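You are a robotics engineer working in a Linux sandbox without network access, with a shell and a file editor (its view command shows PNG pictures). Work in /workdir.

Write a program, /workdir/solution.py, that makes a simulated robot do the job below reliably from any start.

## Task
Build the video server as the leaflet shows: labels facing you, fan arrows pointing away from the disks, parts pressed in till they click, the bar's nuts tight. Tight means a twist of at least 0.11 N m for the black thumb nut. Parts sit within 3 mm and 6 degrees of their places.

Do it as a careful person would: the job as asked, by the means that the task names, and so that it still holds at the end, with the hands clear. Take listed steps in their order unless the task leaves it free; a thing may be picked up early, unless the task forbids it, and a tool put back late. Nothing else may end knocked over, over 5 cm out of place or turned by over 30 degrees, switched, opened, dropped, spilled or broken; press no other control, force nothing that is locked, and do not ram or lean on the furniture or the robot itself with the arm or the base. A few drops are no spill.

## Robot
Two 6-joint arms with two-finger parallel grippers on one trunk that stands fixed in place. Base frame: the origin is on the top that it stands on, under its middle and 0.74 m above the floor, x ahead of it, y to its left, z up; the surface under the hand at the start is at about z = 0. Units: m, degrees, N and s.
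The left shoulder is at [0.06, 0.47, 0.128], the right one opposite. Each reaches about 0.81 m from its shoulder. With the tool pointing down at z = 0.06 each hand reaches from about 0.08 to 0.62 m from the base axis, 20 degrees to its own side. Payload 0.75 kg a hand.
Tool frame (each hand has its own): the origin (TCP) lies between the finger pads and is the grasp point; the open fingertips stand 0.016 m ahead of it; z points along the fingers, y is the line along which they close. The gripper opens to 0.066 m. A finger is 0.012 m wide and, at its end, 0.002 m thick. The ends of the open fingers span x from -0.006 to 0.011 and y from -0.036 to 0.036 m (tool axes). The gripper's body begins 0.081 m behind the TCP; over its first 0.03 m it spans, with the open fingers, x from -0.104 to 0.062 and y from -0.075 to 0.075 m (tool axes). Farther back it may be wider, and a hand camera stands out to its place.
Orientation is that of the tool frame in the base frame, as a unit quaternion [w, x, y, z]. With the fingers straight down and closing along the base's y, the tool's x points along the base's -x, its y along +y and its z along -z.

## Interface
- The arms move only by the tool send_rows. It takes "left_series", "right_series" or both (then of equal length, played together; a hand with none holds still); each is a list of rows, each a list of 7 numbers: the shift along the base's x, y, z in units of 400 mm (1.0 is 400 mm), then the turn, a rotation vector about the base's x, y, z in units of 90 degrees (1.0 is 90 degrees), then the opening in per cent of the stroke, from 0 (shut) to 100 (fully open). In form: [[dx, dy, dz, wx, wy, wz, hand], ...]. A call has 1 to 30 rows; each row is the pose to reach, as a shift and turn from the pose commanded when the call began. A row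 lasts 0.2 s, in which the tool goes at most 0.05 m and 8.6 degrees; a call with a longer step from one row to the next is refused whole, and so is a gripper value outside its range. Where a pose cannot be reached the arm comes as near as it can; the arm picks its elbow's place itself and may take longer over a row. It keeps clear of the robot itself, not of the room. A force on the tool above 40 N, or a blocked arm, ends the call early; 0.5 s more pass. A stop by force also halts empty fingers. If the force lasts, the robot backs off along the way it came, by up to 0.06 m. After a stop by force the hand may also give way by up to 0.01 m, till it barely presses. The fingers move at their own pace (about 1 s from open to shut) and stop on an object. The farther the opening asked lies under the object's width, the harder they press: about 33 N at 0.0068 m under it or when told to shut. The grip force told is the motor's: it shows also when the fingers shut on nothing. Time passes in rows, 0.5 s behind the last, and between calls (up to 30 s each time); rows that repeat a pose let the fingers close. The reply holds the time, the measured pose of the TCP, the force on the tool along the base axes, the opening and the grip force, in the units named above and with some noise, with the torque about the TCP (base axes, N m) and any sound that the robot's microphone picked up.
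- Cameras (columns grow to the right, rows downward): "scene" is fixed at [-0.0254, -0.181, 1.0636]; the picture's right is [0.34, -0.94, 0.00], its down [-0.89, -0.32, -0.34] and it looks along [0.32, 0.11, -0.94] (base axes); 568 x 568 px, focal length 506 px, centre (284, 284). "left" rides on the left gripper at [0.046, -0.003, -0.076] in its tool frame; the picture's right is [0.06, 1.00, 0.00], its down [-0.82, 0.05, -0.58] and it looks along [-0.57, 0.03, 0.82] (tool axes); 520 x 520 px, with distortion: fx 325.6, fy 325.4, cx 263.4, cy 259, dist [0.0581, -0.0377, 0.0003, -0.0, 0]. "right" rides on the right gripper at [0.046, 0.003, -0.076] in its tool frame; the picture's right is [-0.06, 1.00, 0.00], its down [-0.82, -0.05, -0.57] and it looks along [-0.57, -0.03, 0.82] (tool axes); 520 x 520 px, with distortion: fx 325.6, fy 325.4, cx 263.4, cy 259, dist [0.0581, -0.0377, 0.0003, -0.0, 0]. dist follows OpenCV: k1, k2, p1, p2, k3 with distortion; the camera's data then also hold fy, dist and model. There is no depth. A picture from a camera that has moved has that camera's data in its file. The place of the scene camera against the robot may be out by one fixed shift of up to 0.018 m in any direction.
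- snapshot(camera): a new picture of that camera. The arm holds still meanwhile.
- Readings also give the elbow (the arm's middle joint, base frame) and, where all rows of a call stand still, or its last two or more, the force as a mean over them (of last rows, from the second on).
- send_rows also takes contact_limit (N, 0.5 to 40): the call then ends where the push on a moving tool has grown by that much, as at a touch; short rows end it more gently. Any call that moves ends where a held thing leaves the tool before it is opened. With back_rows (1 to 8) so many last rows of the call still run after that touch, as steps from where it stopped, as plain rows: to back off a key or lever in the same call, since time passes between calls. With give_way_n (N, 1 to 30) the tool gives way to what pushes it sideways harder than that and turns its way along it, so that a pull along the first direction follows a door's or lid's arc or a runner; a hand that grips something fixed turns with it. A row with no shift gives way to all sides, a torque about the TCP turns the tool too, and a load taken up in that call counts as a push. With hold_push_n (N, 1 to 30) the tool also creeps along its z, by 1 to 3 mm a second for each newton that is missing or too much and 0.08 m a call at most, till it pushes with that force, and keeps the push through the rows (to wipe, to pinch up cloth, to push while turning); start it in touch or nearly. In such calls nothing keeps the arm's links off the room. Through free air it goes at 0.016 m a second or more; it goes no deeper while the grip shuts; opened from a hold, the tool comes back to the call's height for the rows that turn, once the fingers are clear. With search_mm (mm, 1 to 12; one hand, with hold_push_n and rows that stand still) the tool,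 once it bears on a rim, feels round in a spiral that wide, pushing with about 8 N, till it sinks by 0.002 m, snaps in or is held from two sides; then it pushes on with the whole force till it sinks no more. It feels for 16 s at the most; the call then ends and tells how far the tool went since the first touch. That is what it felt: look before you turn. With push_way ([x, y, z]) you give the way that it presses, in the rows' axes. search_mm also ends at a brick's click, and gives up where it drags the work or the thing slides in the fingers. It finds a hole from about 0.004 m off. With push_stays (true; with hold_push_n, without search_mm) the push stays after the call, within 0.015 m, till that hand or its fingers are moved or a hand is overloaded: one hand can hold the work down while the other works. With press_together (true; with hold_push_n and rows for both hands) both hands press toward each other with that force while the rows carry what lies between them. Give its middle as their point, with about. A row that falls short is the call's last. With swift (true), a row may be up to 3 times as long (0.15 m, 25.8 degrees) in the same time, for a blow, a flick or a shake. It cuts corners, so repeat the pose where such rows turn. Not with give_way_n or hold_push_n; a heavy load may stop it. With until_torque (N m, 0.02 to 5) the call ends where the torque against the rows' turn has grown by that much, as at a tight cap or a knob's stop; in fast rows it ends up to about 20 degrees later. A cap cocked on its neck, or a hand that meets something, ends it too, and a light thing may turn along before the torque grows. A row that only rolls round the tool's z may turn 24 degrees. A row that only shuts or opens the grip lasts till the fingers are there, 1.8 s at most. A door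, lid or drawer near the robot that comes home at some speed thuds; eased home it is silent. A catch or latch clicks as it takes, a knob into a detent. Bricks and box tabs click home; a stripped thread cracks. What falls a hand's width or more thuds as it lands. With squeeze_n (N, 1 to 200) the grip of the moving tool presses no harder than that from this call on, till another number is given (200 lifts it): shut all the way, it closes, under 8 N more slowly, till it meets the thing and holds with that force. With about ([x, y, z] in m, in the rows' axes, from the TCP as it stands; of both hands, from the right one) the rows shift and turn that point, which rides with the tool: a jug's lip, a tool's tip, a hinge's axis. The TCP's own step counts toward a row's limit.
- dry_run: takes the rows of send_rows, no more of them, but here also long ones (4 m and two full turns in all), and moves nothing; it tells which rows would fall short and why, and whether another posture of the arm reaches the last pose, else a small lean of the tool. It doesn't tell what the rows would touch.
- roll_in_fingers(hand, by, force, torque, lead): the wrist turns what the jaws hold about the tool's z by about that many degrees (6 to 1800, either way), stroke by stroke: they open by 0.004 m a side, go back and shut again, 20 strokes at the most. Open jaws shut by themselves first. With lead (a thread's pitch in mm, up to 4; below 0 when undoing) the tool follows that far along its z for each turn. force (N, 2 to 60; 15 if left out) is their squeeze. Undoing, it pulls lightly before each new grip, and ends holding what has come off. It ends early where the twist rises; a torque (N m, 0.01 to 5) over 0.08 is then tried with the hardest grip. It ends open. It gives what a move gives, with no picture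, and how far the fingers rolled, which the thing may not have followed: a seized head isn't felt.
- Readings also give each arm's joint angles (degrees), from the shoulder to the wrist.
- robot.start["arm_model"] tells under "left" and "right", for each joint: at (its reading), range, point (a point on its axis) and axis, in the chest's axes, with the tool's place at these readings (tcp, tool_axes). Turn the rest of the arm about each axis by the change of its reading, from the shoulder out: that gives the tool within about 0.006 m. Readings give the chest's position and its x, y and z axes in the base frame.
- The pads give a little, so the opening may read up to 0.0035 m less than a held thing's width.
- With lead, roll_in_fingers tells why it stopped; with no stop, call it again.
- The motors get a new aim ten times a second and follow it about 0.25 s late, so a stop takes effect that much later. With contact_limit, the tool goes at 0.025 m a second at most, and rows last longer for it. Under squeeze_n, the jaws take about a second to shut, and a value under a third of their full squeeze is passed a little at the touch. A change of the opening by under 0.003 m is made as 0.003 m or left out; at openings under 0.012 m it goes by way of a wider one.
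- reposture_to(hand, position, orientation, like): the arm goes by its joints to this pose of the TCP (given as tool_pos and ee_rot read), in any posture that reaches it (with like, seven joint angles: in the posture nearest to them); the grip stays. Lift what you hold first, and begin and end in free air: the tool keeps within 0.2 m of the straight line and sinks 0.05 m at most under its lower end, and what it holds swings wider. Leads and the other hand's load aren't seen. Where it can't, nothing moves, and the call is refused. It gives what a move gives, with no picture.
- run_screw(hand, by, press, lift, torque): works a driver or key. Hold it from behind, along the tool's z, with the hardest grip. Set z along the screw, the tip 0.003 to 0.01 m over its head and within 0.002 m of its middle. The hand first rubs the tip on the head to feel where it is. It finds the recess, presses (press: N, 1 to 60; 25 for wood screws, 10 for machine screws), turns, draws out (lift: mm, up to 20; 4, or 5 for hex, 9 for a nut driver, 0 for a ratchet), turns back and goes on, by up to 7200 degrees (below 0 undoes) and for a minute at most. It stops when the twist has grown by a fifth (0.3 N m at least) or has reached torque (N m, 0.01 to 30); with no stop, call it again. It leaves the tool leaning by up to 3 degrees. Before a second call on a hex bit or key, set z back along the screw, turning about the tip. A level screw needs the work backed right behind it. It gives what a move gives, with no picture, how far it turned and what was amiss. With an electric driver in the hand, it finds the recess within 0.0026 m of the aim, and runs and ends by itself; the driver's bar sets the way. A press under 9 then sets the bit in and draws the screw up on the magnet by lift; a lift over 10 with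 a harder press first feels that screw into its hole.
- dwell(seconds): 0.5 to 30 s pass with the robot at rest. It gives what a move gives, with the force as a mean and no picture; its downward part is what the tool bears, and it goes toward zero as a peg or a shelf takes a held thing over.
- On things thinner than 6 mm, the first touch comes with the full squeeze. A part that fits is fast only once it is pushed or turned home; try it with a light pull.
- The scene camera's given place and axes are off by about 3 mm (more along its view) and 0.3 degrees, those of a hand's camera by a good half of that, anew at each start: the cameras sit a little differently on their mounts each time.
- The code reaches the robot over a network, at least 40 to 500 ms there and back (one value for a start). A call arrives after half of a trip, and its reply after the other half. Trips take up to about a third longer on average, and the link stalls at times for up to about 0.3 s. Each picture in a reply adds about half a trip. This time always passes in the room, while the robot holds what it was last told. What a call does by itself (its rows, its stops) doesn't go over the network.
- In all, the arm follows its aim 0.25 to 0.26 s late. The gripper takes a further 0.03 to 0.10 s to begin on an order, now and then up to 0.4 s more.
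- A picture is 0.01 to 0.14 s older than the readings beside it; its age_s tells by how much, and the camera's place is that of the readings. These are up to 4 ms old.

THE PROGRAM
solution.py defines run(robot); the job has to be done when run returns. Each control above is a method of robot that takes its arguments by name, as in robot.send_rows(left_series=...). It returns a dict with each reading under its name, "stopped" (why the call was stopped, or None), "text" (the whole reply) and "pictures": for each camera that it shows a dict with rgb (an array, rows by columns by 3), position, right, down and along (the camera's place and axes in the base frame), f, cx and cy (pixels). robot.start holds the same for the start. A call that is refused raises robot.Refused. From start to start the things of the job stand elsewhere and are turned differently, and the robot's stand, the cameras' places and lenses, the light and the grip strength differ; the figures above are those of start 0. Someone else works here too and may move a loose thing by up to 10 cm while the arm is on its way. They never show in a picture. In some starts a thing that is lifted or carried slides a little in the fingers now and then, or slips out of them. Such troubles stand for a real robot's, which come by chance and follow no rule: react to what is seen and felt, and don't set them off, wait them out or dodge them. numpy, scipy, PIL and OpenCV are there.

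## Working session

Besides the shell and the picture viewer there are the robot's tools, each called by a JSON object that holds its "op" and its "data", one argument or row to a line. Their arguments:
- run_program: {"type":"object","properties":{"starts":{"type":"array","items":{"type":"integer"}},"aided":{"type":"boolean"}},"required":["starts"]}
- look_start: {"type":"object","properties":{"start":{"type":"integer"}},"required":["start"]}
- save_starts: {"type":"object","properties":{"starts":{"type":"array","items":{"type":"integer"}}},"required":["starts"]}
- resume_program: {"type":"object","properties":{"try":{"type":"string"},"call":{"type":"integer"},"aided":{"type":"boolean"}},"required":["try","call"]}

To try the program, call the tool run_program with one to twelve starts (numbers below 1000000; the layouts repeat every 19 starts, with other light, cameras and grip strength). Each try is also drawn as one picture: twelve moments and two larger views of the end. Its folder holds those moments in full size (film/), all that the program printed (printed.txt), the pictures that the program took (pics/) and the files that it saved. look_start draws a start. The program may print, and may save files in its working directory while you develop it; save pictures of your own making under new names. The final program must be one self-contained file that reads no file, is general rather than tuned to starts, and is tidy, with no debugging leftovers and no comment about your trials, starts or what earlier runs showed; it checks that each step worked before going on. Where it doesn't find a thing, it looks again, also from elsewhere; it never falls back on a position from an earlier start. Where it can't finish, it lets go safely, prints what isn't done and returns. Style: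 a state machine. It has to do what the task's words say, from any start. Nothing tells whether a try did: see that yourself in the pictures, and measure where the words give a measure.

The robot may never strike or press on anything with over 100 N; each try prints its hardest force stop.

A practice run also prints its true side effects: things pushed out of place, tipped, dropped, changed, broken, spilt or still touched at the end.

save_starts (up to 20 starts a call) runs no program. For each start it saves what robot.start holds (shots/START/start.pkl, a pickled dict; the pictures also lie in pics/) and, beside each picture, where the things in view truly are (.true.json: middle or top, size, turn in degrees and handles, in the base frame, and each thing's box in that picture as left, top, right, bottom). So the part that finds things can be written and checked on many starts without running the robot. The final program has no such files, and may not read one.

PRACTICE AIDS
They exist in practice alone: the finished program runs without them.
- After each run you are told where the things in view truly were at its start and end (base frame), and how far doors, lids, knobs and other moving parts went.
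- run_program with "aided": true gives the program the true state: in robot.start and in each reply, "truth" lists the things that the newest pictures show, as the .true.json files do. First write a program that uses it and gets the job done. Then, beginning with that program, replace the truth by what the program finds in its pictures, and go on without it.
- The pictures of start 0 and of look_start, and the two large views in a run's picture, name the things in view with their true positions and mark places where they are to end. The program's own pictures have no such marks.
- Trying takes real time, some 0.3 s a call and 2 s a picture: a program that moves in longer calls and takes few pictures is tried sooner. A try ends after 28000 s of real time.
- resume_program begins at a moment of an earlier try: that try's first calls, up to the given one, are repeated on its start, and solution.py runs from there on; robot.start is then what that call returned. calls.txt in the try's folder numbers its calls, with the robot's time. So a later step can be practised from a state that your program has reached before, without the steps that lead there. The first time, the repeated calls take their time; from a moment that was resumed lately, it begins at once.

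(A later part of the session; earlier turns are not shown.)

```bash
cd /workdir; cat src/c_models.py
```

```text
# ----------------------------------------------------------------------------
# The kit. Its frame lies on the table under the middle of the chassis, x away
# from the robot and y toward the disks. A part's frame lies in its middle, with
# the kit's axes when the part is built in.
# ----------------------------------------------------------------------------

TABLE, BOARD, STEEL, WHITE = (58, 80, 100), (132, 130, 122), (128, 128, 126), (190, 185, 172)
BLACK, SOOT, GREEN, ORANGE = (34, 32, 33), (12, 12, 12), (26, 76, 36), (170, 80, 28)
PURPLE, METAL, HOLDER = (90, 45, 125), (158, 155, 146), (125, 124, 120)
DISK_COLOURS = {"red": (150, 38, 36), "yellow": (185, 140, 22), "green": (40, 125, 58), "blue": (32, 68, 135)}
UNKNOWN = (np.nan,) * 3

BOARD_X, BOARD_Y, BOARD_TOP, FLOOR, PCB = (-130, 170), (-380, 380), 8.0, 15.8, 17.7
MAINBOARD, BACKPLANE = ((-96, 95), (-146, -34)), ((-72, 72), (30, 138))
PCB_Y, CPU_X, PIN_SPAN = -90.0, -64.2, 36.0
MEMORY_XS, CARD_X, POWER_X = (-16.0, 12.0), 42.0, 78.0
FAN_XS, FAN_Y = (-42.0, 42.0), -6.0
DISK_XS, DISK_Y = (-54.0, -18.0, 18.0, 54.0), 84.0
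STUD_X, POST_TOP, STUD_TOP = 84.1, 93.6, 107.7
PIN_STANDS, STAND_TOP = ((135.3, -290.3), (135.3, -340.3)), 17.7
MEMORY_RACKS, CARD_RACK, BAR_RACK = ((-55, -305), (-13, -305)), (32, -310), (10, 205)
DISK_RACKS = ((-50, 305), (-5, 305), (40, 305), (85, 305))


def channels(x, y, length, width, depth, zs, wall, colour):
    """Two facing U's that take the ends of a flat part; the length is over their backs."""
    solids = []
    for end in (-1, 1):
        back = y + end * length / 2
        solids.append(box(around(x, width), sorted((back, back - end * wall)), zs, colour))
        solids += [box(around(x + side * (width - wall) / 2, wall),
                       sorted((back - end * wall, back - end * depth)), zs, colour) for side in (-1, 1)]
    return solids


def kit_shape():
    solids = [box(BOARD_X, BOARD_Y, (0, BOARD_TOP), BOARD),
              box((-100.5, 100.5), (148.4, 155.2), (BOARD_TOP, 78.1), BLACK),
              box((-100, 100), (-151, -148), (BOARD_TOP, 68.3), (105, 110, 105)),
              box(*MAINBOARD, (FLOOR, PCB), GREEN), box(*BACKPLANE, (FLOOR, PCB), GREEN),
              box(around(CPU_X, 27.8), around(PCB_Y, 27.8), (PCB, 20.9), (150, 135, 112))]
    solids += walls(around(CPU_X, 44.8), around(PCB_Y, 44.8), (PCB, 25.3), 1.5, WHITE)
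    for side in (-1, 1):
        socket, stud = (CPU_X, PCB_Y + side * PIN_SPAN), (side * STUD_X, DISK_Y)
        solids += [rod(socket, 9.5, (PCB, 25.6), WHITE), rod(socket, 4.1, (25.6, 25.65), SOOT),
                   rod(stud, 4.9, (POST_TOP, STUD_TOP), (160, 145, 110)),
                   rod(stud, 10.4, (POST_TOP - 0.1, POST_TOP), METAL),
                   box(around(side * 98.4, 2), (-148, 150), (BOARD_TOP, 27.9), STEEL)]
    for x, length in (*((x, 68) for x in MEMORY_XS), (CARD_X, 92)):
        solids.append(box(around(x, 8.1), around(PCB_Y, length), (PCB, 24), BLACK))
        solids += channels(x, PCB_Y, length + 5.8, 7.3, 6, (PCB, 34.8), 2, WHITE)
    solids += walls(around(POWER_X, 32.5), around(PCB_Y, 97.5), (PCB, 27.8), 3, BLACK)
    for x in FAN_XS:
        solids += walls(around(x, 65.9), around(FAN_Y, 30.8), (FLOOR, 30.9), 2.6, BLACK)
    for x in DISK_XS:
        solids += [box(around(x, 10.5), (DISK_Y - 39, DISK_Y - 6), (PCB, 23), BLACK),
                   box(around(x, 9.5), (DISK_Y + 0.4, DISK_Y + 40), (PCB, 22.6), BLACK)]
        solids += channels(x, DISK_Y, 106, 20.7, 12.8, (PCB, 56), 2.6, BLACK)
    for x, y, length in ((-100.2, -205, 27.4), (-100.2, 205, 22.3), (-80.2, -305.2, 37.6), (-80.2, 305.1, 32.4)):
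        solids.append(box(around(x, 10.6), around(y, length), (BOARD_TOP, 8.1), (175, 172, 160)))
    for stand in PIN_STANDS:
        solids += [rod(stand, 12.4, (BOARD_TOP, STAND_TOP), HOLDER),
                   rod(stand, 4.6, (STAND_TOP, STAND_TOP + 0.05), (60, 60, 58))]
    plain = [box((-100, 100), (-150, 150), (BOARD_TOP, FLOOR), STEEL),
             box((-420, 420), (-700, 700), (-20, 0), TABLE)]
    for side in (-1, 1):
        plain += [rod((side * STUD_X, DISK_Y), 8.9, (FLOOR, POST_TOP - 0.1), (90, 110, 95)),
                  box(around(BAR_RACK[0] + side * 60, 5), around(BAR_RACK[1], 26), (BOARD_TOP, 17), HOLDER)]
    for rack in MEMORY_RACKS:
        plain += channels(*rack, 74, 7, 6, (BOARD_TOP, 25), 2, HOLDER)
    plain += channels(*CARD_RACK, 98, 7, 6, (BOARD_TOP, 28), 2, HOLDER)
    for rack in DISK_RACKS:
        plain += channels(*rack, 106, 21, 12, (BOARD_TOP, 30), 2.5, HOLDER)
    return Shape(solids, 3.0, plain)


def disk_shape(colour):
    return Shape([box((-7.5, 7.5), (-50, 50), (-32, 38), colour),
                  box((-5.7, 5.7), (-44, -27.8), (38, 38.05), WHITE),
                  box((-7.55, -7.5), (-31, 31), (-7.7, 32.2), (170, 168, 165))],
                 plain=[box((-2, 2), (4, 38), (-38, -32), BLACK)])


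def memory_shape():
    solids = [box((-0.8, 0.8), (-34, 34), (-15, 15), (40, 110, 55)),
              box((-0.85, -0.8), (-29.5, 0.6), (4.7, 14.4), WHITE)]
    solids += [box((-2, 2), around(y * 15.5, 9.8), (-4.1, 5.1), BLACK) for y in (-1.5, -0.5, 0.5, 1.5)]
    return Shape(solids, 1.5)


def card_shape():
    solids = [box((-0.8, 0.8), (-46, 46), (-26, 26), PURPLE)]
    solids += [box((-5, 5), around(side * 27, 13.8), (-1.2, 11.2), (165, 130, 40)) for side in (-1, 1)]
    solids += [box((-2, 2), around(y * 23.8, 10), (-15.7, -6.6), BLACK) for y in (-1.5, -0.5, 0.5, 1.5)]
    return Shape(solids, 1.5)


def power_shape():
    return Shape([box((-13, 13), (-46, 46), (-23, 23), ORANGE),
                  box((-9, 9), (-39.5, 39.5), (23, 23.05), (105, 50, 20)),
                  box((-13.05, -13), (-33, 33), (-2, 18.4), WHITE)])


def fan_shape():
    return Shape([box((-30, 30), (-12.5, 12.5), (-30, 30), BLACK),
                  rod((0, 0), 21.8, (-12.6, -12.5), (185, 185, 182), axis=1),
                  box((-4.5, 4.5), (-1, 10), (30, 30.05), WHITE),
                  prism([(-11.2, -1), (0, -11.2), (11.2, -1)], (30, 30.05), WHITE)], 1.5)


def sink_shape():
    base, lug = -8.0, -6.5
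    solids = [box((-20, 20), (-20, 20), (-14, base), METAL)]
    solids += [box(around((k - 3.5) * 5.6, 1.5), (-20, 20), (base, 14), METAL) for k in range(8)]
    for side in (-1, 1):
        solids += [box((-9.3, 9.3), sorted((side * 20, side * 43)), (lug - 3, lug), METAL),
                   rod((0, side * PIN_SPAN), 4.2, (lug, lug + 0.05), (45, 42, 38))]
    return Shape(solids, 1.5, [box((-19, 19), (-18.5, 18.5), (base, 6), (45, 42, 38))])


def bar_shape():
    solids = [box((-93, 93), (-9, 9), (-3, 3), (170, 170, 160))]
    solids += [rod((side * STUD_X, 0), 5.9, (3, 3.05), (70, 70, 66)) for side in (-1, 1)]
    return Shape(solids)


KIT = kit_shape()
DISKS = {name: disk_shape(colour) for name, colour in DISK_COLOURS.items()}
MEMORY, CARD, POWER, FAN, SINK, BAR = (
    memory_shape(), card_shape(), power_shape(), fan_shape(), sink_shape(), bar_shape())
PIN = Shape([rod((0, 0), 13, (-1.5, 10.5), WHITE), rod((0, 0), 4, (-10.5, -1.5), WHITE)], 1.2)
NUT = Shape([rod((0, 0), 19.5, (-6, 6), BLACK), rod((0, 0), 5.5, (6, 6.05), SOOT)])
LEAFLET = Shape([prism([(0, 0), (152, 263), (155, 261), (4, 0)], (-212, 212), (175, 160, 140), axis=1)], 3.0,
                [box((4, 175), (-212, 212), (0, 3), UNKNOWN)])
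LEAFLET_PLACE = shift(192, 0, 0)

# What stands round the work, in the robot's base frame: its own mounts and the back wall.
STAND = Shape([], plain=[rod((0, 0), 100, (0, 110), UNKNOWN), rod((-10, 0), 55, (0, 500), UNKNOWN),
                         box((740, 800), (-700, 700), (0, 500), UNKNOWN),
                         *(solid for y in (-470, 470) for solid in (
                             rod((60, y), 215, (0, 15), UNKNOWN), rod((60, y), 140, (0, 170), UNKNOWN)))])


# ----------------------------------------------------------------------------
# The hand, in the tool frame
# ----------------------------------------------------------------------------

STROKE, TIP = 66.0, np.array([3.8, 0.0, 16.0])
FINGER_SECTIONS = ((16, -0.9, 8.5, -0.1, 0.5), (-20, -14.1, 20.4, 3.6, 18), (-40, -22, 27, 5.5, 24),
                   (-52, -25, 30, 6, 25), (-78, -22, 25, 6, 25))


def finger_solids(width, colour, grown=0.0):
    solids = []
    for side in (-1, 1):
        rings = [[(x, side * (width / 2 + y), z) for x, y in
                  ((low - grown, inner - grown), (high + grown, inner - grown),
                   (high + grown, outer + grown), (low - grown, outer + grown))]
                 for z, low, high, inner, outer in FINGER_SECTIONS]
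        solids += [Solid(a, b, colour) for a, b in zip(rings, rings[1:])]
    return solids


@functools.lru_cache(32)
def finger_mask(width):
    """The fingers as something that hides what lies behind them."""
    return Shape([], plain=finger_solids(width, UNKNOWN, grown=0.5))


def fingertip_shape(width):
    """The fingers with edges to fit at their ends."""
    ends = finger_solids(width, BLACK)[::len(FINGER_SECTIONS) - 1]
    return Shape(ends, 1.0, finger_solids(width + 1, UNKNOWN)[1:len(FINGER_SECTIONS) - 1]
                 + finger_solids(width + 1, UNKNOWN)[len(FINGER_SECTIONS):])


HAND_BODY = [box((-21, 25), (-76, 76), (-101, -76), BLACK), box((25, 62), (-13, 13), (-95, -74), BLACK),
             box((-40, 14), (-25, 25), (-140, -88), BLACK), box((-42, 40), (-35, 35), (-215, -135), BLACK),
             prism([(-110, -97), (-92, -97), (-40, -118), (-40, -136), (-78, -141), (-120, -122)],
                   (-25, 25), BLACK, axis=1)]
```

```bash
cd /workdir; cat src/d_vision.py src/e_kinematics.py
```

```text
# ----------------------------------------------------------------------------
# Pictures, and fitting shapes to their edges
# ----------------------------------------------------------------------------

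class View:
    """A picture with its lens and the camera's pose."""

    def __init__(self, picture, pose):
        self.rgb, self.pose = picture["rgb"], pose
        self.focal = np.array([picture["f"], picture.get("fy", picture["f"])], float)
        self.centre = np.array([picture["cx"], picture["cy"]], float)
        self.lens = np.array(picture.get("dist", np.zeros(5)), float)
        self.size = np.array(self.rgb.shape[1::-1])

    def bend(self, xy):
        x, y = xy[..., 0], xy[..., 1]
        k1, k2, p1, p2, k3 = self.lens
        r = np.minimum(x * x + y * y, 1.8)
        radial = 1 + r * (k1 + r * (k2 + r * k3))
        return np.stack([x * radial + 2 * p1 * x * y + p2 * (r + 2 * x * x),
                         y * radial + 2 * p2 * x * y + p1 * (r + 2 * y * y)], -1)

    def pixels(self, xy):
        return self.bend(xy) * self.focal + self.centre

    def slopes(self, pixels):
        bent = (np.asarray(pixels, float) - self.centre) / self.focal
        xy = bent
        for _ in range(4):
            xy = xy + bent - self.bend(xy)
        return xy

    def project(self, points):
        local = apply(inv(self.pose), points)
        return self.pixels(local[..., :2] / np.maximum(local[..., 2:], 1.0))

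    def inside(self, pixels, margin=0):
        return np.all((pixels >= margin) & (pixels <= self.size - 1 - margin), -1)

    def rays(self, pixels):
        xy = self.slopes(pixels)
        return np.concatenate([xy, np.ones_like(xy[..., :1])], -1) @ self.pose[:3, :3].T

    def on_level(self, pixels, height):
        rays, eye = self.rays(pixels), self.pose[:3, 3]
        return eye + rays * (height - eye[2]) / np.minimum(rays[..., 2:], -1e-3)

    def smoothed(self, sigma):
        return cv2.GaussianBlur(self.rgb.astype(np.float32), (0, 0), sigma)

    def cast(self, scene, xy):
        """For rays of these slopes: the depth, the body hit and its colour."""
        xy = xy.astype(np.float32)
        order = np.argsort(xy[:, 0])
        x, y = xy[order].T
        rays = np.stack([x, y, np.ones_like(x)])
        depth = np.full(len(x), np.inf, np.float32)
        hit = np.full(len(x), -1)
        colour = np.full((len(x), 3), np.nan, np.float32)
        for index, body in enumerate(scene):
            shape, local = body.shape, inv(self.pose) @ body.pose
            corners = apply(local, shape.corners)
            flat = corners[:, :2] / np.maximum(corners[:, 2:], 1e-3)
            low, high = np.minimum.reduceat(flat, shape.starts), np.maximum.reduceat(flat, shape.starts)
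            ahead = np.maximum.reduceat(corners[:, 2], shape.starts) > 0
            first, last = np.searchsorted(x, low[:, 0]), np.searchsorted(x, high[:, 0])
            for k in np.flatnonzero(ahead & (last > first)):
                band = y[first[k]:last[k]]
                ids = first[k] + np.flatnonzero((band > low[k, 1]) & (band < high[k, 1]))
                if not len(ids):
                    continue
                solid = shape.solids[k]
                normals = solid.planes[:, :3] @ local[:3, :3].T
                offsets = solid.planes[:, 3] + normals @ local[:3, 3]
                front = offsets < 0
                if not front.any():
                    continue
                nearness = (normals / offsets[:, None]).astype(np.float32) @ rays[:, ids]
                enter, leave = nearness[front].min(0), nearness[~front].max(0, initial=1e-9)
                got = (enter > leave) & (enter * depth[ids] > 1)
                face = nearness[front][:, got].argmin(0)
                shade = 0.7 + 0.3 * solid.planes[front, :3] @ body.pose[2, :3]
                ids = ids[got]
                depth[ids], hit[ids] = 1 / enter[got], index
                colour[ids] = shade[face, None] * solid.colour
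        back = np.argsort(order)
        return depth[back], hit[back], colour[back]

    def sees(self, scene, points, slack=1.0):
        local = apply(inv(self.pose), points)
        xy = local[:, :2] / np.maximum(local[:, 2:], 1.0)
        return ((local[:, 2] > 1) & self.inside(self.pixels(xy), 3)
                & (self.cast(scene, xy)[0] > local[:, 2] - slack))


def sample(image, pixels):
    pixels = pixels.astype(np.float32)
    flat = pixels.reshape(len(pixels), -1, 2)
    values = cv2.remap(image, flat[..., 0], flat[..., 1], cv2.INTER_LINEAR, borderMode=cv2.BORDER_REPLICATE)
    return values.reshape(pixels.shape[:-1] + image.shape[2:])


class Edges:
    """How well a picture shows the edges of some bodies, as they are shifted sideways.

    Across each edge the expected run of colours is compared with the picture. The bodies
    are taken to move together, by a step about the pivot."""

    HALF = 7

    def __init__(self, view, scene, bodies, pivot, reach=5.0, grain=1.0, most=700, within=None):
        self.count = 0
        self.pitch = pitch = 0.5 * grain
        eye, to_camera = view.pose[:3, 3], inv(view.pose)
        points, tangents, self.origin = [], [], []
        for index, body in enumerate(bodies):
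            shape = body.shape
            facing = np.einsum("nkj,nj->nk", shape.sides, apply(inv(body.pose), eye) - shape.points) > 0
            ids = np.flatnonzero(np.where(shape.smooth, facing[:, 0] != facing[:, 1], facing.any(1)))
            points.append(apply(body.pose, shape.points[ids]))
            tangents.append(shape.tangents[ids] @ body.pose[:3, :3].T)
            self.origin.append(np.c_[np.full(len(ids), index), ids])
        points, tangents, self.origin = np.vstack(points), np.vstack(tangents), np.vstack(self.origin)
        ids = np.flatnonzero(view.inside(view.project(points), 3 + 3 * grain))
        if within:
            ids = ids[norm(points[ids] - pivot, axis=1) < within]
        ids = ids[np.random.default_rng(0).permutation(len(ids))[:4 * most]]
        ids = ids[view.sees(scene, points[ids], 0.4)][:int(1.6 * most)]
        if not len(ids):
            return
        local, along = apply(to_camera, points[ids]), tangents[ids] @ view.pose[:3, :3]
        xy = local[:, :2] / local[:, 2:]
        way = unit(along[:, :2] - xy * along[:, 2:])
        across = way[:, ::-1] * [-1, 1]
        pixel = 1 / view.focal[0]

        # The expected profiles, blurred like the picture.
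        spots = (np.arange(-self.HALF - 3, self.HALF + 3) + 0.5) * pitch
        colours = view.cast(scene, (xy[:, None] + across[:, None] * spots[:, None] * pixel).reshape(-1, 2))[2]
        jumps = np.diff(colours.reshape(len(ids), -1, 3), axis=1)
        own = norm(jumps[:, self.HALF + 2], axis=1)
        keep = np.flatnonzero((own > 9) & np.isfinite(jumps).all((1, 2)))[:most]
        if not len(keep):
            return
        lag = np.arange(-self.HALF - 2, self.HALF + 3)
        kernel = np.exp(-0.5 * ((lag[2:-2, None] - lag) / 2.2) ** 2)
        window = np.exp(-0.5 * (lag[2:-2] / 4.5) ** 2)
        expected = np.einsum("ij,njc->nic", kernel / kernel[self.HALF].sum(), jumps[keep])
        ids, local, xy, way, across = ids[keep], local[keep], xy[keep], way[keep], across[keep]

        # The profiles in the picture, and their likeness to the expected ones at each shift.
        span = int(np.ceil(reach / pitch))
        spots = (np.arange(-self.HALF - span - 1, self.HALF + span + 1) + 0.5) * pitch * pixel
        lines = xy[:, None] + across[:, None] * spots[:, None]
        image = view.smoothed(0.65 * grain)
        seen = sum(sample(image, view.pixels(lines + way[:, None] * k * grain * pixel)) for k in (-1.2, 0, 1.2)) / 3
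        seen = np.lib.stride_tricks.sliding_window_view(np.diff(seen, axis=1), 2 * self.HALF + 1, axis=1)
        strength = np.sqrt(np.einsum("nic,i->n", expected ** 2, window))
        energy = np.einsum("nsci,nsci,i->ns", seen, seen, window.astype(np.float32))
        overlap = np.einsum("nsci,nic->ns", seen, (expected * window[:, None]).astype(np.float32))
        floor = 2.5 ** 2 + (0.12 * strength) ** 2
        self.likeness = overlap / strength[:, None] / np.sqrt(energy + floor[:, None])
        self.shifts = np.arange(-span, span + 1) * pitch
        self.weight = np.minimum(own[keep] / 45, 1.0)
        self.count, self.origin, self.points = len(ids), self.origin[ids], points[ids]
        self.image_points, self.across = view.pixels(xy), across
        pull = np.c_[across, -(across * xy).sum(1)] / local[:, 2:] / pixel @ view.pose[:3, :3].T
        self.jacobian = np.c_[pull, rad(np.cross(self.points - pivot, pull))]

    def likeness_at(self, steps):
        """Each edge's likeness after each of these steps."""
        index = np.rint((self.jacobian @ steps.T - self.shifts[0]) / self.pitch).astype(int)
        values = np.take_along_axis(self.likeness, np.clip(index, 0, len(self.shifts) - 1), 1)
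        return np.where((index >= 0) & (index < len(self.shifts)), values, 0)

    def merit(self, steps):
        return self.weight @ np.maximum(self.likeness_at(steps), 0) ** 2

    def offsets(self, step, sigma):
        """Where each edge is found near its place after the step, and how surely."""
        now = self.jacobian @ step
        odds = np.exp(12 * (self.likeness - 0.55) - 0.5 * ((self.shifts - now[:, None]) / sigma) ** 2)
        total = odds.sum(1) + 1e-12
        found = odds @ self.shifts / total
        return found, self.weight * total / (total + 3) / (1 + ((found - now) / sigma) ** 2)


class Fit:
    """The step that lays edges on a picture, its information and the share of edges found."""

    def __init__(self, edge_sets, prior, start=None, search=0):
        edge_sets = [e for e in edge_sets if e.count]
        self.step, self.information = np.zeros(6), np.zeros((6, 6))
        self.share, self.count = 0.0, sum(e.weight.sum() for e in edge_sets)
        if not edge_sets:
            return
        centre = np.zeros(6) if start is None else start
        stiffness, step = inv(prior), np.zeros(6)
        if search:
            step = self.best_guess(edge_sets, prior, search)
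        for sigma in (4, 3, 2.5, 2, 2, 2):
            information, pull = np.zeros((6, 6)), np.zeros(6)
            for e in edge_sets:
                found, weight = e.offsets(step, sigma * e.pitch)
                weight = weight / (1.6 * e.pitch) ** 2 / np.sqrt(1 + e.count / 60)
                information += e.jacobian.T * weight @ e.jacobian
                pull += e.jacobian.T * weight @ found
            step = np.linalg.solve(information + stiffness, pull + stiffness @ centre)
        self.step, self.information = step, information
        self.share = sum(e.weight @ np.clip(e.likeness_at(step[None])[:, 0] * 2.5 - 0.75, 0, 1)
                         for e in edge_sets) / self.count

    @staticmethod
    def best_guess(edge_sets, prior, tries):
        rng, root = np.random.default_rng(1), np.linalg.cholesky(prior)
        steps = np.vstack([np.zeros(6), rng.normal(size=(tries, 6)) @ root.T])
        for scale in (0.4, 0.2, 0.1, 0):
            merit = sum(e.merit(steps) for e in edge_sets)
            merit *= 1 - 0.01 * (np.linalg.solve(root, steps.T) ** 2).sum(0)
            best = steps[np.argsort(-merit)[:8]]
            steps = np.vstack([best, np.repeat(best, tries // 16, 0)
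                               + scale * rng.normal(size=(8 * (tries // 16), 6)) @ root.T])
        return best[0]


def align(views, bodies, pivot, prior, sharp=1.0, within=None):
    """Moves the bodies, together, onto their edges in the views, from coarse to fine.

    Each view has its scene, in which they stand. Returns the last fit, with the whole
    move as its motion."""
    root = np.linalg.cholesky(prior)
    radius = min(max(norm(b.shape.high - b.shape.low) for b in bodies) / 2, 250)
    distance = min(norm(view.pose[:3, 3] - pivot) for view in views)
    blur = 330 * (norm(root[:3], 2) / max(distance, 150 if distance < 1 else 1)
                  + rad(norm(root[3:], 2)) * (1 if distance < 1 else radius / distance))
    grains = [g for g, least in ((5, 9), (3, 4), (1.8, 1.6)) if blur > least and g <= 1.8 * radius / 10] + [sharp]
    motion, total, fit = np.eye(4), np.zeros(6), None
    for stage, grain in enumerate(grains):
        reach = 4.5 * grain if stage else np.clip(2.6 * blur, 4 * grain, 45)
        edge_sets = [Edges(view, view.scene(bodies), bodies, pivot, reach, grain,
                           700 if grain < 2 else 350, within) for view in views]
        fit = Fit(edge_sets, prior, -total, search=500 if stage == 0 and blur > 1.6 else 0)
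        step = nudged(shift(*pivot), fit.step) @ shift(*-pivot)
        for body in bodies:
            body.pose = step @ body.pose
        motion, total, pivot = step @ motion, total + fit.step, pivot + fit.step[:3]
    fit.motion, fit.step = motion, total
    return fit


# ----------------------------------------------------------------------------
# An arm's kinematics, and its calibration against the kit
# ----------------------------------------------------------------------------

def spin(axis, angles):
    """Rotation matrices about a main axis, for any array of angles."""
    c, s = np.cos(rad(angles)), np.sin(rad(angles))
    i, j = (axis + 1) % 3, (axis + 2) % 3
    matrices = np.zeros(np.shape(angles) + (3, 3))
    matrices[..., axis, axis] = 1
    matrices[..., i, i], matrices[..., j, j], matrices[..., j, i], matrices[..., i, j] = c, c, s, -s
    return matrices


class Chain:
    """The six joints of one arm, in the robot's base frame. All methods take arrays."""

    UPPER, FORE, HAND, CRANK = 305.85, 300.0, 199.7, 11.227
    LOW, HIGH = np.array([-175, -104, 2, -175, 10, -175.0]), np.array([175, 70, 178, 175, 126, 175.0])
    TO_TOOL = ry(90)[:3, :3]

    def __init__(self, side):
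        self.sign = 1 if side == "right" else -1
        self.shoulder = np.array([60.0, -470.0 * self.sign, 128.0])

    def links(self, q):
        """The tool's pose, and a point and the direction of each joint's axis."""
        q, sign = np.moveaxis(q, -1, 0), self.sign
        waist = spin(2, sign * q[0])
        upper, fore = waist @ spin(1, q[1] + self.CRANK - 90), waist @ spin(1, q[1] + q[2] - 90)
        rolled = fore @ spin(0, sign * q[3])
        hand = rolled @ spin(1, q[4]) @ spin(0, sign * q[5])
        elbow = self.shoulder + self.UPPER * upper[..., 0]
        wrist = elbow + self.FORE * fore[..., 0]
        pose = np.zeros(q.shape[1:] + (4, 4))
        pose[..., :3, :3], pose[..., :3, 3], pose[..., 3, 3] = hand @ self.TO_TOOL, wrist + self.HAND * hand[..., 0], 1
        shoulder = np.broadcast_to(self.shoulder, elbow.shape)
        points = np.stack([shoulder, shoulder, elbow, wrist, wrist, wrist], -2)
        axes = np.stack([sign * waist[..., 2], waist[..., 1], waist[..., 1],
                         sign * fore[..., 0], rolled[..., 1], sign * hand[..., 0]], -2)
        return pose, points, axes

    def tool(self, q):
        return self.links(q)[0]

    def jacobian(self, q, point):
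        """The step of a frame at this point of the hand for a degree of each joint."""
        _, points, axes = self.links(q)
        return np.c_[rad(np.cross(axes, point - points)), axes].T

    def joints(self, pose):
        """Joint angles for a tool pose; not a number where it is out of reach."""
        wrist = pose[..., :3, 3] - self.HAND * pose[..., :3, 2] - self.shoulder
        heading = deg(np.arctan2(wrist[..., 1], wrist[..., 0]))
        cosine = ((wrist ** 2).sum(-1) - self.UPPER ** 2 - self.FORE ** 2) / (2 * self.UPPER * self.FORE)
        bend = np.arccos(np.where(np.abs(cosine) <= 1, cosine, np.nan))
        rise = np.arctan2(wrist[..., 2], np.hypot(wrist[..., 0], wrist[..., 1]))
        rise = rise + np.arctan2(self.FORE * np.sin(bend), self.UPPER + self.FORE * np.cos(bend))
        lean, bend = 90 - deg(rise) - self.CRANK, deg(bend) + self.CRANK
        fore = spin(2, heading) @ spin(1, lean + bend - 90)
        m = np.swapaxes(fore, -1, -2) @ pose[..., :3, :3] @ self.TO_TOOL.T
        roll, twist = deg(np.arctan2(m[..., 1, 0], -m[..., 2, 0])), deg(np.arctan2(m[..., 0, 1], m[..., 0, 2]))
        return np.stack([self.sign * heading, lean, bend, self.sign * roll,
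                         deg(np.arccos(np.clip(m[..., 0, 0], -1, 1))), self.sign * twist], -1)


class Calibration:
    """Where an arm truly is: its base in the kit's frame, the offsets of its joints and
    the place of its camera, fitted to all sightings of the kit."""

    PRIOR = spread(40, 40, 2, 0.3, 0.3, 5, *[2.0] * 6, 2, 2, 2, 0.3, 0.3, 0.3)
    SCATTER = spread(0.25, 0.25, 0.25, 0.06, 0.06, 0.06)

    def __init__(self, chain, base, mount):
        self.chain, self.first_base, self.first_mount = chain, base, mount
        self.sightings, self.covariance = [], self.PRIOR
        self.take(np.zeros(18))

    def take(self, values):
        self.values, self.offsets = values, values[6:12]
        self.base, self.mount = nudged(self.first_base, values[:6]), nudged(self.first_mount, values[12:])

    def camera(self, q):
        return self.base @ self.chain.tool(q + self.offsets) @ self.mount

    def joints(self, camera):
        return self.chain.joints(inv(self.base) @ camera @ inv(self.mount)) - self.offsets

    def linearised(self, q):
        """The camera's pose, and its steps for changes of the fitted values."""
        hand, points, axes = self.chain.links(q + self.offsets)
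        hand, points, axes = self.base @ hand, apply(self.base, points), axes @ self.base[:3, :3].T
        pose = hand @ self.mount
        jacobian = np.zeros((6, 18))
        points, axes = np.vstack([np.tile(self.base[:3, 3], (3, 1)), points]), np.vstack([np.eye(3), axes])
        jacobian[:3, :3], jacobian[:3, 12:15], jacobian[3:, 15:] = np.eye(3), hand[:3, :3], hand[:3, :3]
        jacobian[:3, 3:12], jacobian[3:, 3:12] = rad(np.cross(axes, pose[:3, 3] - points)).T, axes.T
        return pose, jacobian

    def doubt(self, q):
        jacobian = self.linearised(q)[1]
        return jacobian @ self.covariance @ jacobian.T + self.SCATTER

    def add(self, q, camera, information):
        self.sightings.append((q, camera, information @ inv(np.eye(6) + self.SCATTER @ information)))
        for k in range(3 if len(self.sightings) < 15 else 1):
            stiffness = inv(self.PRIOR)
            pull = -stiffness @ self.values
            for q, camera, information in self.sightings:
                pose, jacobian = self.linearised(q)
                miss = step_between(pose, camera)
                if k or len(self.sightings) >= 15:
                    information = information / (1 + miss @ information @ miss / 40)
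                stiffness += jacobian.T @ information @ jacobian
                pull += jacobian.T @ information @ miss
            self.covariance = inv(stiffness)
            self.take(self.values + self.covariance @ pull)
```

```bash
cd /workdir; cat src/f_relief.py src/g_arm.py
```

```text
# ----------------------------------------------------------------------------
# Keeping clear of things: a height map, and points on the hand's skin
# ----------------------------------------------------------------------------

TIGHT, ROOMY, TRAVEL = range(3)


def skin(solids, spacing):
    """Points on the edges and faces of some solids."""
    points = [Shape(solids, spacing).points]
    for solid in solids:
        low, high = solid.corners.min(0), solid.corners.max(0)
        axes = [np.linspace(a, b, int((b - a) / spacing) + 2) for a, b in zip(low, high)]
        grid = np.stack(np.meshgrid(*axes), -1).reshape(-1, 3)
        depth = (grid @ solid.planes[:, :3].T - solid.planes[:, 3]).max(1)
        points += [grid[(depth < 0.01) & (depth > -0.6 * spacing)], solid.corners]
    points = np.vstack(points)
    return points[np.unique(np.rint(points / (0.7 * spacing)), axis=0, return_index=True)[1]]


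@functools.lru_cache(64)
def hand_skin(width):
    """Points on the hand, and how fine a clearance each is given: 0 at the fingertips."""
    fingers = finger_solids(width, BLACK)
    tips, rest = skin(fingers[::len(FINGER_SECTIONS) - 1], 2.8), skin(fingers, 7)
    corners = np.vstack([solid.corners for solid in fingers])
    groups = (np.vstack([tips[tips[:, 2] > -5], corners[corners[:, 2] > 0]]), rest[rest[:, 2] <= -5],
              np.vstack([skin(HAND_BODY, 16), *(solid.corners for solid in HAND_BODY)]))
    return np.vstack(groups).astype(np.float32), np.repeat(range(3), [len(g) for g in groups])


class Relief:
    """The heights of some bodies on a millimetre grid, and the same grown sideways."""

    LOW, SIZE = np.array([-480, -720]), (1020, 1440)
    RADII = (0, 2, 4, 10, 20, 40)
    MAPS = np.array([[1, 2, 3], [2, 3, 4], [3, 3, 4]])
    HEADROOM = np.array([[0.6, 2.5, 7], [0.6, 4, 12], [10, 10, 16]], np.float32)

    def __init__(self, bodies, ground=None):
        self.heights = np.zeros(self.SIZE, np.uint8) if ground is None else ground.heights.copy()
        for body in bodies:
            for solid in body.shape.solids:
                self.draw(solid, body.pose)

    def draw(self, solid, pose):
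        corners = apply(pose, solid.corners)
        flat = corners[:, :2] - self.LOW
        low = np.clip(np.rint(flat.min(0)), 0, self.SIZE).astype(int)
        high = np.clip(np.rint(flat.max(0)) + 1, 0, self.SIZE).astype(int)
        if corners[:, 2].max() < 0.5 or (high <= low).any():
            return
        mask = np.zeros(high - low, np.uint8)
        cv2.fillConvexPoly(mask, cv2.convexHull(np.rint((flat - low)[:, ::-1] * 8).astype(np.int32)), 1, shift=3)
        x, y = np.ogrid[low[0]:high[0], low[1]:high[1]]
        top = np.full(mask.shape, corners[:, 2].max(), np.float32)
        for normal, offset in zip(solid.planes[:, :3] @ pose[:3, :3].T, solid.planes[:, 3]):
            if 0.3 < normal[2] < 0.9999:
                level = offset + normal @ pose[:3, 3] - normal[0] * (x + self.LOW[0]) - normal[1] * (y + self.LOW[1])
                top = np.minimum(top, level / normal[2])
        window = self.heights[low[0]:high[0], low[1]:high[1]]
        np.maximum(window, np.clip(np.rint(top), 0, 255).astype(np.uint8) * mask, out=window)

    def grown(self):
        kernels = [cv2.getStructuringElement(kind, (3, 3)) for kind in (cv2.MORPH_CROSS, cv2.MORPH_RECT)]
        maps, heights = [self.heights], self.heights
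        for radius in range(1, self.RADII[-1] + 1):
            heights = cv2.dilate(heights, kernels[radius % 5 in (2, 4)])
            if radius in self.RADII:
                maps.append(heights)
        return np.array(maps).ravel()

    def height(self, x, y, maps=0):
        i = np.clip((x + (0.5 - float(self.LOW[0]))).astype(np.int32), 0, self.SIZE[0] - 1)
        j = np.clip((y + (0.5 - float(self.LOW[1]))).astype(np.int32), 0, self.SIZE[1] - 1)
        cells = self.grown if np.any(maps) else self.heights.ravel()
        return cells[i * self.SIZE[1] + j + np.int32(self.heights.size) * np.asarray(maps, np.int32)]

    def above(self, poses, points, maps=0, headroom=0):
        """For each pose, how far the lowest of its points lies above the heights."""
        points = np.vstack([points.T, np.ones(len(points))]).astype(np.float32)
        poses, gaps = np.asarray(poses, np.float32).reshape(-1, 4, 4), [np.zeros(0)]
        for k in range(0, len(poses), 64):
            x, y, z = (poses[k:k + 64, axis] @ points for axis in range(3))
            heights = self.height(x, y, maps)
            gaps.append((z - headroom - np.where(heights == 255, np.float32(400), heights)).min(1))
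        return np.concatenate(gaps)

    def admits(self, poses, width, ease):
        """Whether the hand is clear at each of these tool poses."""
        points, kinds = hand_skin(round(width))
        maps, headroom = self.MAPS[ease][kinds], self.HEADROOM[ease][kinds]
        free = self.above(poses, points[::9], maps[::9], headroom[::9]) > 0
        free[free] = self.above(poses[free], points, maps, headroom) > 0
        return free


# ----------------------------------------------------------------------------
# An arm: moving it to where it is meant to be, and looking with its camera
# ----------------------------------------------------------------------------

class Trouble(Exception):
    """A step did not go as planned."""


def camera_pose(picture):
    pose = shift(*1000 * np.array(picture["position"]))
    pose[:3, :3] = Rotation.from_matrix(np.c_[picture["right"], picture["down"], picture["along"]]).as_matrix()
    return pose


class Lag:
    """How far each joint stays behind its aim: a slowly changing sag, and a friction band
    on the side of its last motion. Both are learnt from the readings."""

    NOISE = np.array([0.09, 0.11, 0.12, 0.13, 0.15, 0.18])
    PRESLIDE = 0.07

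    def __init__(self):
        self.sag, self.band = np.zeros(6), np.array([0.12, 0.6, 0.48, 0.13, 0.18, 0.2])
        self.covariance = np.array([spread(0.4, 0.05 + 0.2 * band) for band in self.band])
        self.side, self.moved = np.zeros(6), np.zeros(6)

    def aims(self, q, path):
        aims, self.moved = [], np.abs(np.diff([q, *path], axis=0)).sum(0)
        for step, goal in zip(np.diff([q, *path], axis=0), path):
            self.side = np.clip(self.side + step / self.PRESLIDE, -1, 1)
            aims.append(goal + self.sag + self.band * self.side)
        self.covariance[:, 0, 0] += np.minimum(0.02 + 0.012 * norm(self.moved), 0.4) ** 2
        return np.array(aims)

    def learn(self, lag):
        for j in np.flatnonzero((np.abs(self.side) == 1) & (self.moved > self.PRESLIDE)):
            row, covariance = np.array([1, self.side[j]]), self.covariance[j]
            gain = covariance @ row / (row @ covariance @ row + self.NOISE[j] ** 2)
            change = gain * (lag[j] - self.sag[j] - self.band[j] * self.side[j])
            self.sag[j] += change[0]
            self.band[j] = np.clip(self.band[j] + change[1], 0.03, 1.3)
            covariance -= np.outer(gain, row @ covariance)


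class Arm:
    """All poses are true ones of the tool, in the kit's frame."""

    HOME = np.array([25.0, -25.0, 105.0, 0.0, 100.0, 0.0])

    def __init__(self, robot, side, world):
        self.robot, self.side, self.world, self.chain = robot, side, world, Chain(side)
        self.lag, self.opening, self.load, self.sounds = Lag(), STROKE, None, []
        self.read(robot.start)
        self.given_mount = inv(self.reading) @ camera_pose(robot.start["pictures"][side])
        self.mount, self.patch = self.given_mount, np.eye(4)
        self.calibration = Calibration(self.chain, world.stand.pose, self.given_mount)
        self.aim = None

    # Readings and kinematics

    def read(self, reply):
        w, x, y, z = reply[self.side + "_ee_rot"]
        self.reading = shift(*1000 * np.array(reply[self.side + "_tool_pos"]))
        self.reading[:3, :3] = Rotation.from_quat([x, y, z, w]).as_matrix()
        q = self.chain.joints(self.reading)
        self.q = q if np.isfinite(q).all() else np.delete(reply[self.side + "_joint angles"], 2)
        self.width = 1000 * reply[self.side + "_width"]
        self.force = np.array(reply[self.side + "_ft_force"])
        self.reply = reply

    def pose_at(self, q):
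        return self.patch @ self.calibration.camera(q) @ inv(self.mount)

    @property
    def pose(self):
        return self.pose_at(self.q)

    def joints(self, poses):
        return self.calibration.joints(inv(self.patch) @ poses @ self.mount)

    def slack(self, q):
        """How many degrees these postures are from the arm's limits; below 0 if beyond."""
        ends = np.minimum(q - self.chain.LOW, self.chain.HIGH - q).min(-1) - 2.5
        return np.nan_to_num(np.minimum(ends, q[..., 2] - self.chain.CRANK - 9), nan=-1)

    # Motion

    def sync(self, aim):
        """Sets the commanded pose outright, as needed after the robot has altered it."""
        pose = self.chain.tool(aim)
        x, y, z, w = Rotation.from_matrix(pose[:3, :3]).as_quat().tolist()
        self.read(self.robot.reposture_to(hand=self.side, position=(pose[:3, 3] / 1000).tolist(),
                                          orientation=[w, x, y, z]))
        self.aim = aim

    def play(self, aims, **options):
        """Sends joint aims as rows. Returns why they were stopped, if they were."""
        if self.aim is None:
            self.sync(self.q + self.lag.sag)
        smooth = [self.aim]
        for aim in aims:
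            gap, angle = gap_between(self.chain.tool(smooth[-1]), self.chain.tool(aim))
            smooth += list(np.linspace(smooth[-1], aim, 2 + int(max(gap / 49, angle / 8.4)))[1:])
        for first in range(1, len(smooth), 30):
            origin, chunk = self.chain.tool(self.aim), smooth[first:first + 30]
            rows = [[*(step_between(origin, self.chain.tool(aim)) / np.repeat([400, 90], 3)).tolist(),
                     float(np.clip(100 * self.opening / STROKE, 0, 100))] for aim in chunk]
            self.read(self.robot.send_rows(**{self.side + "_series": rows}, **options))
            self.aim = chunk[-1]
            if self.reply["stopped"] or "short" in self.reply["text"]:
                self.aim = None
                return self.reply["stopped"] or "fell short"

    def paced(self, path, speed):
        """Rows along a fine path of postures, starting and ending gently."""
        poses = self.chain.tool(path)
        gaps = norm(np.diff(poses[:, :3, 3], axis=0), axis=1) / (0.2 * speed)
        angles = deg(norm(np.diff(poses[:, :3, :3], axis=0), axis=(1, 2))) / 2 ** 0.5 / min(7.6, 1 + speed / 12)
        length = np.r_[0, np.cumsum(np.maximum(gaps, angles) + 1e-9)]
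        rows = 1
        while True:
            pace = np.minimum(np.minimum(np.arange(1, rows + 1), np.arange(rows, 0, -1)) * 0.4 + (speed < 70), 1)
            if pace.sum() >= length[-1]:
                marks = np.cumsum(pace) / pace.sum() * length[-1]
                return [np.array([np.interp(mark, length, joint) for joint in path.T]) for mark in marks]
            rows += 1

    def line(self, start, goal):
        """Postures along the straight way between two poses."""
        step = step_between(start, goal)
        path = self.joints(np.array([nudged(start, step * t) for t in np.linspace(0, 1, 12)]))
        if not np.isfinite(path).all():
            raise Trouble("the way is out of reach")
        return path

    def follow(self, legs, free=True, **options):
        """Runs legs of (path, speed). Free motion teaches the lag and must not be stopped."""
        aims = self.lag.aims(self.q, [row for path, speed in legs for row in self.paced(path, speed)])
        stopped = self.play(aims, **options)
        if stopped and free:
            raise Trouble("the arm was stopped: " + stopped)
        if free:
            self.lag.learn(self.aim - self.q)
        return stopped

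    def slide(self, goal, speed=60, **options):
        return self.follow([(self.line(self.pose, goal), speed)], **options)

    def grip(self, opening):
        self.opening = opening
        return self.play([self.q + self.lag.sag if self.aim is None else self.aim])

    def clear(self, q, relief, ease=TRAVEL):
        """Whether the arm, with its load, is clear of everything in these postures."""
        poses = self.pose_at(q)
        free = relief.admits(poses, max(self.opening, self.width), ease)
        if self.load:
            free &= relief.above(poses @ self.load.in_hand, self.load.kind.skin, 3, 8) > 0
        _, joints, _ = self.chain.links(q + self.calibration.offsets)
        forearm = apply(self.calibration.base, np.linspace(joints[:, 2], joints[:, 3], 8))
        heights = relief.height(forearm[..., 0], forearm[..., 1], 5)
        return free & (forearm[..., 2] - 45 > heights).all(0)

    def route(self, start, goal):
        """The shortest clear way between two postures: straight, or by raised ones."""
        relief = self.world.relief(self.load)
        lift = np.array([0, -1, 0, 0, 1, 0])

        def raised(q):
            return [np.clip(q + k * lift, self.chain.LOW + 3, self.chain.HIGH - 3) for k in (5, 10, 18, 30)]

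        def fine(a, b):
            return np.linspace(a, b, 3 + int(np.abs(a - b) @ [1, 1, 0.8, 0.4, 0.4, 0.25]))

        def length(way):
            return sum(12 + norm((a - b) * [1, 1, 1, 0.7, 0.7, 0.7]) for a, b in zip(way, way[1:]))

        @functools.cache
        def passable(a, b):
            blocked = ~self.clear(fine(np.array(a), np.array(b)), relief)
            if a == tuple(start):
                blocked &= ~np.logical_and.accumulate(blocked & (np.arange(len(blocked)) < 3))
            return not blocked[:-1].any()

        ups, downs = raised(start), raised(goal)
        vias = [[], *([q] for q in ups + downs), *([a, b] for a in ups for b in downs),
                *([a, np.r_[middle[0], self.HOME[1:5], middle[5]], b] for a in ups[1::2] for b in downs[1::2]
                  for middle in [(a + b) / 2])]
        for way in sorted(([start, *via, goal] for via in vias), key=length):
            if all(passable(tuple(a), tuple(b)) for a, b in zip(way, way[1:])):
                return [fine(a, b) for a, b in zip(way, way[1:])]
        raise Trouble("there is no clear way")

    def travel(self, goal, before=()):
        """Goes to a posture through free air, after the given legs."""
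        start = before[-1][0][-1] if before else self.q
        self.follow([*before, *((path, 220) for path in self.route(start, goal))])
        self.patch = np.eye(4)

    # Sight

    def snap(self):
        picture = self.robot.snapshot(camera=self.side)["pictures"][self.side]
        q = self.chain.joints(camera_pose(picture) @ inv(self.given_mount))
        view = View(picture, self.calibration.camera(q))
        view.q, view.world, view.mount, view.width = q, self.world, self.mount, self.width
        return view

    def register(self, view, prior):
        """Corrects the view's pose by the kit's edges, and returns the fit."""
        kit = self.world.kit
        fit = align([view], [kit], view.pose[:3, 3].copy(), prior, rigid=True)
        return fit

    def look(self):
        """A picture, with its pose corrected by the kit's edges. It also teaches the calibration."""
        view = self.snap()
        expected = view.pose
        fit = self.register(view, self.calibration.doubt(view.q))
        if fit.share > 0.35 and fit.count > 25:
            self.calibration.add(view.q, fit.measured, fit.information)
            self.patch = view.pose @ inv(self.calibration.camera(view.q))
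        else:
            view.pose, self.patch = expected, np.eye(4)
        return view
```

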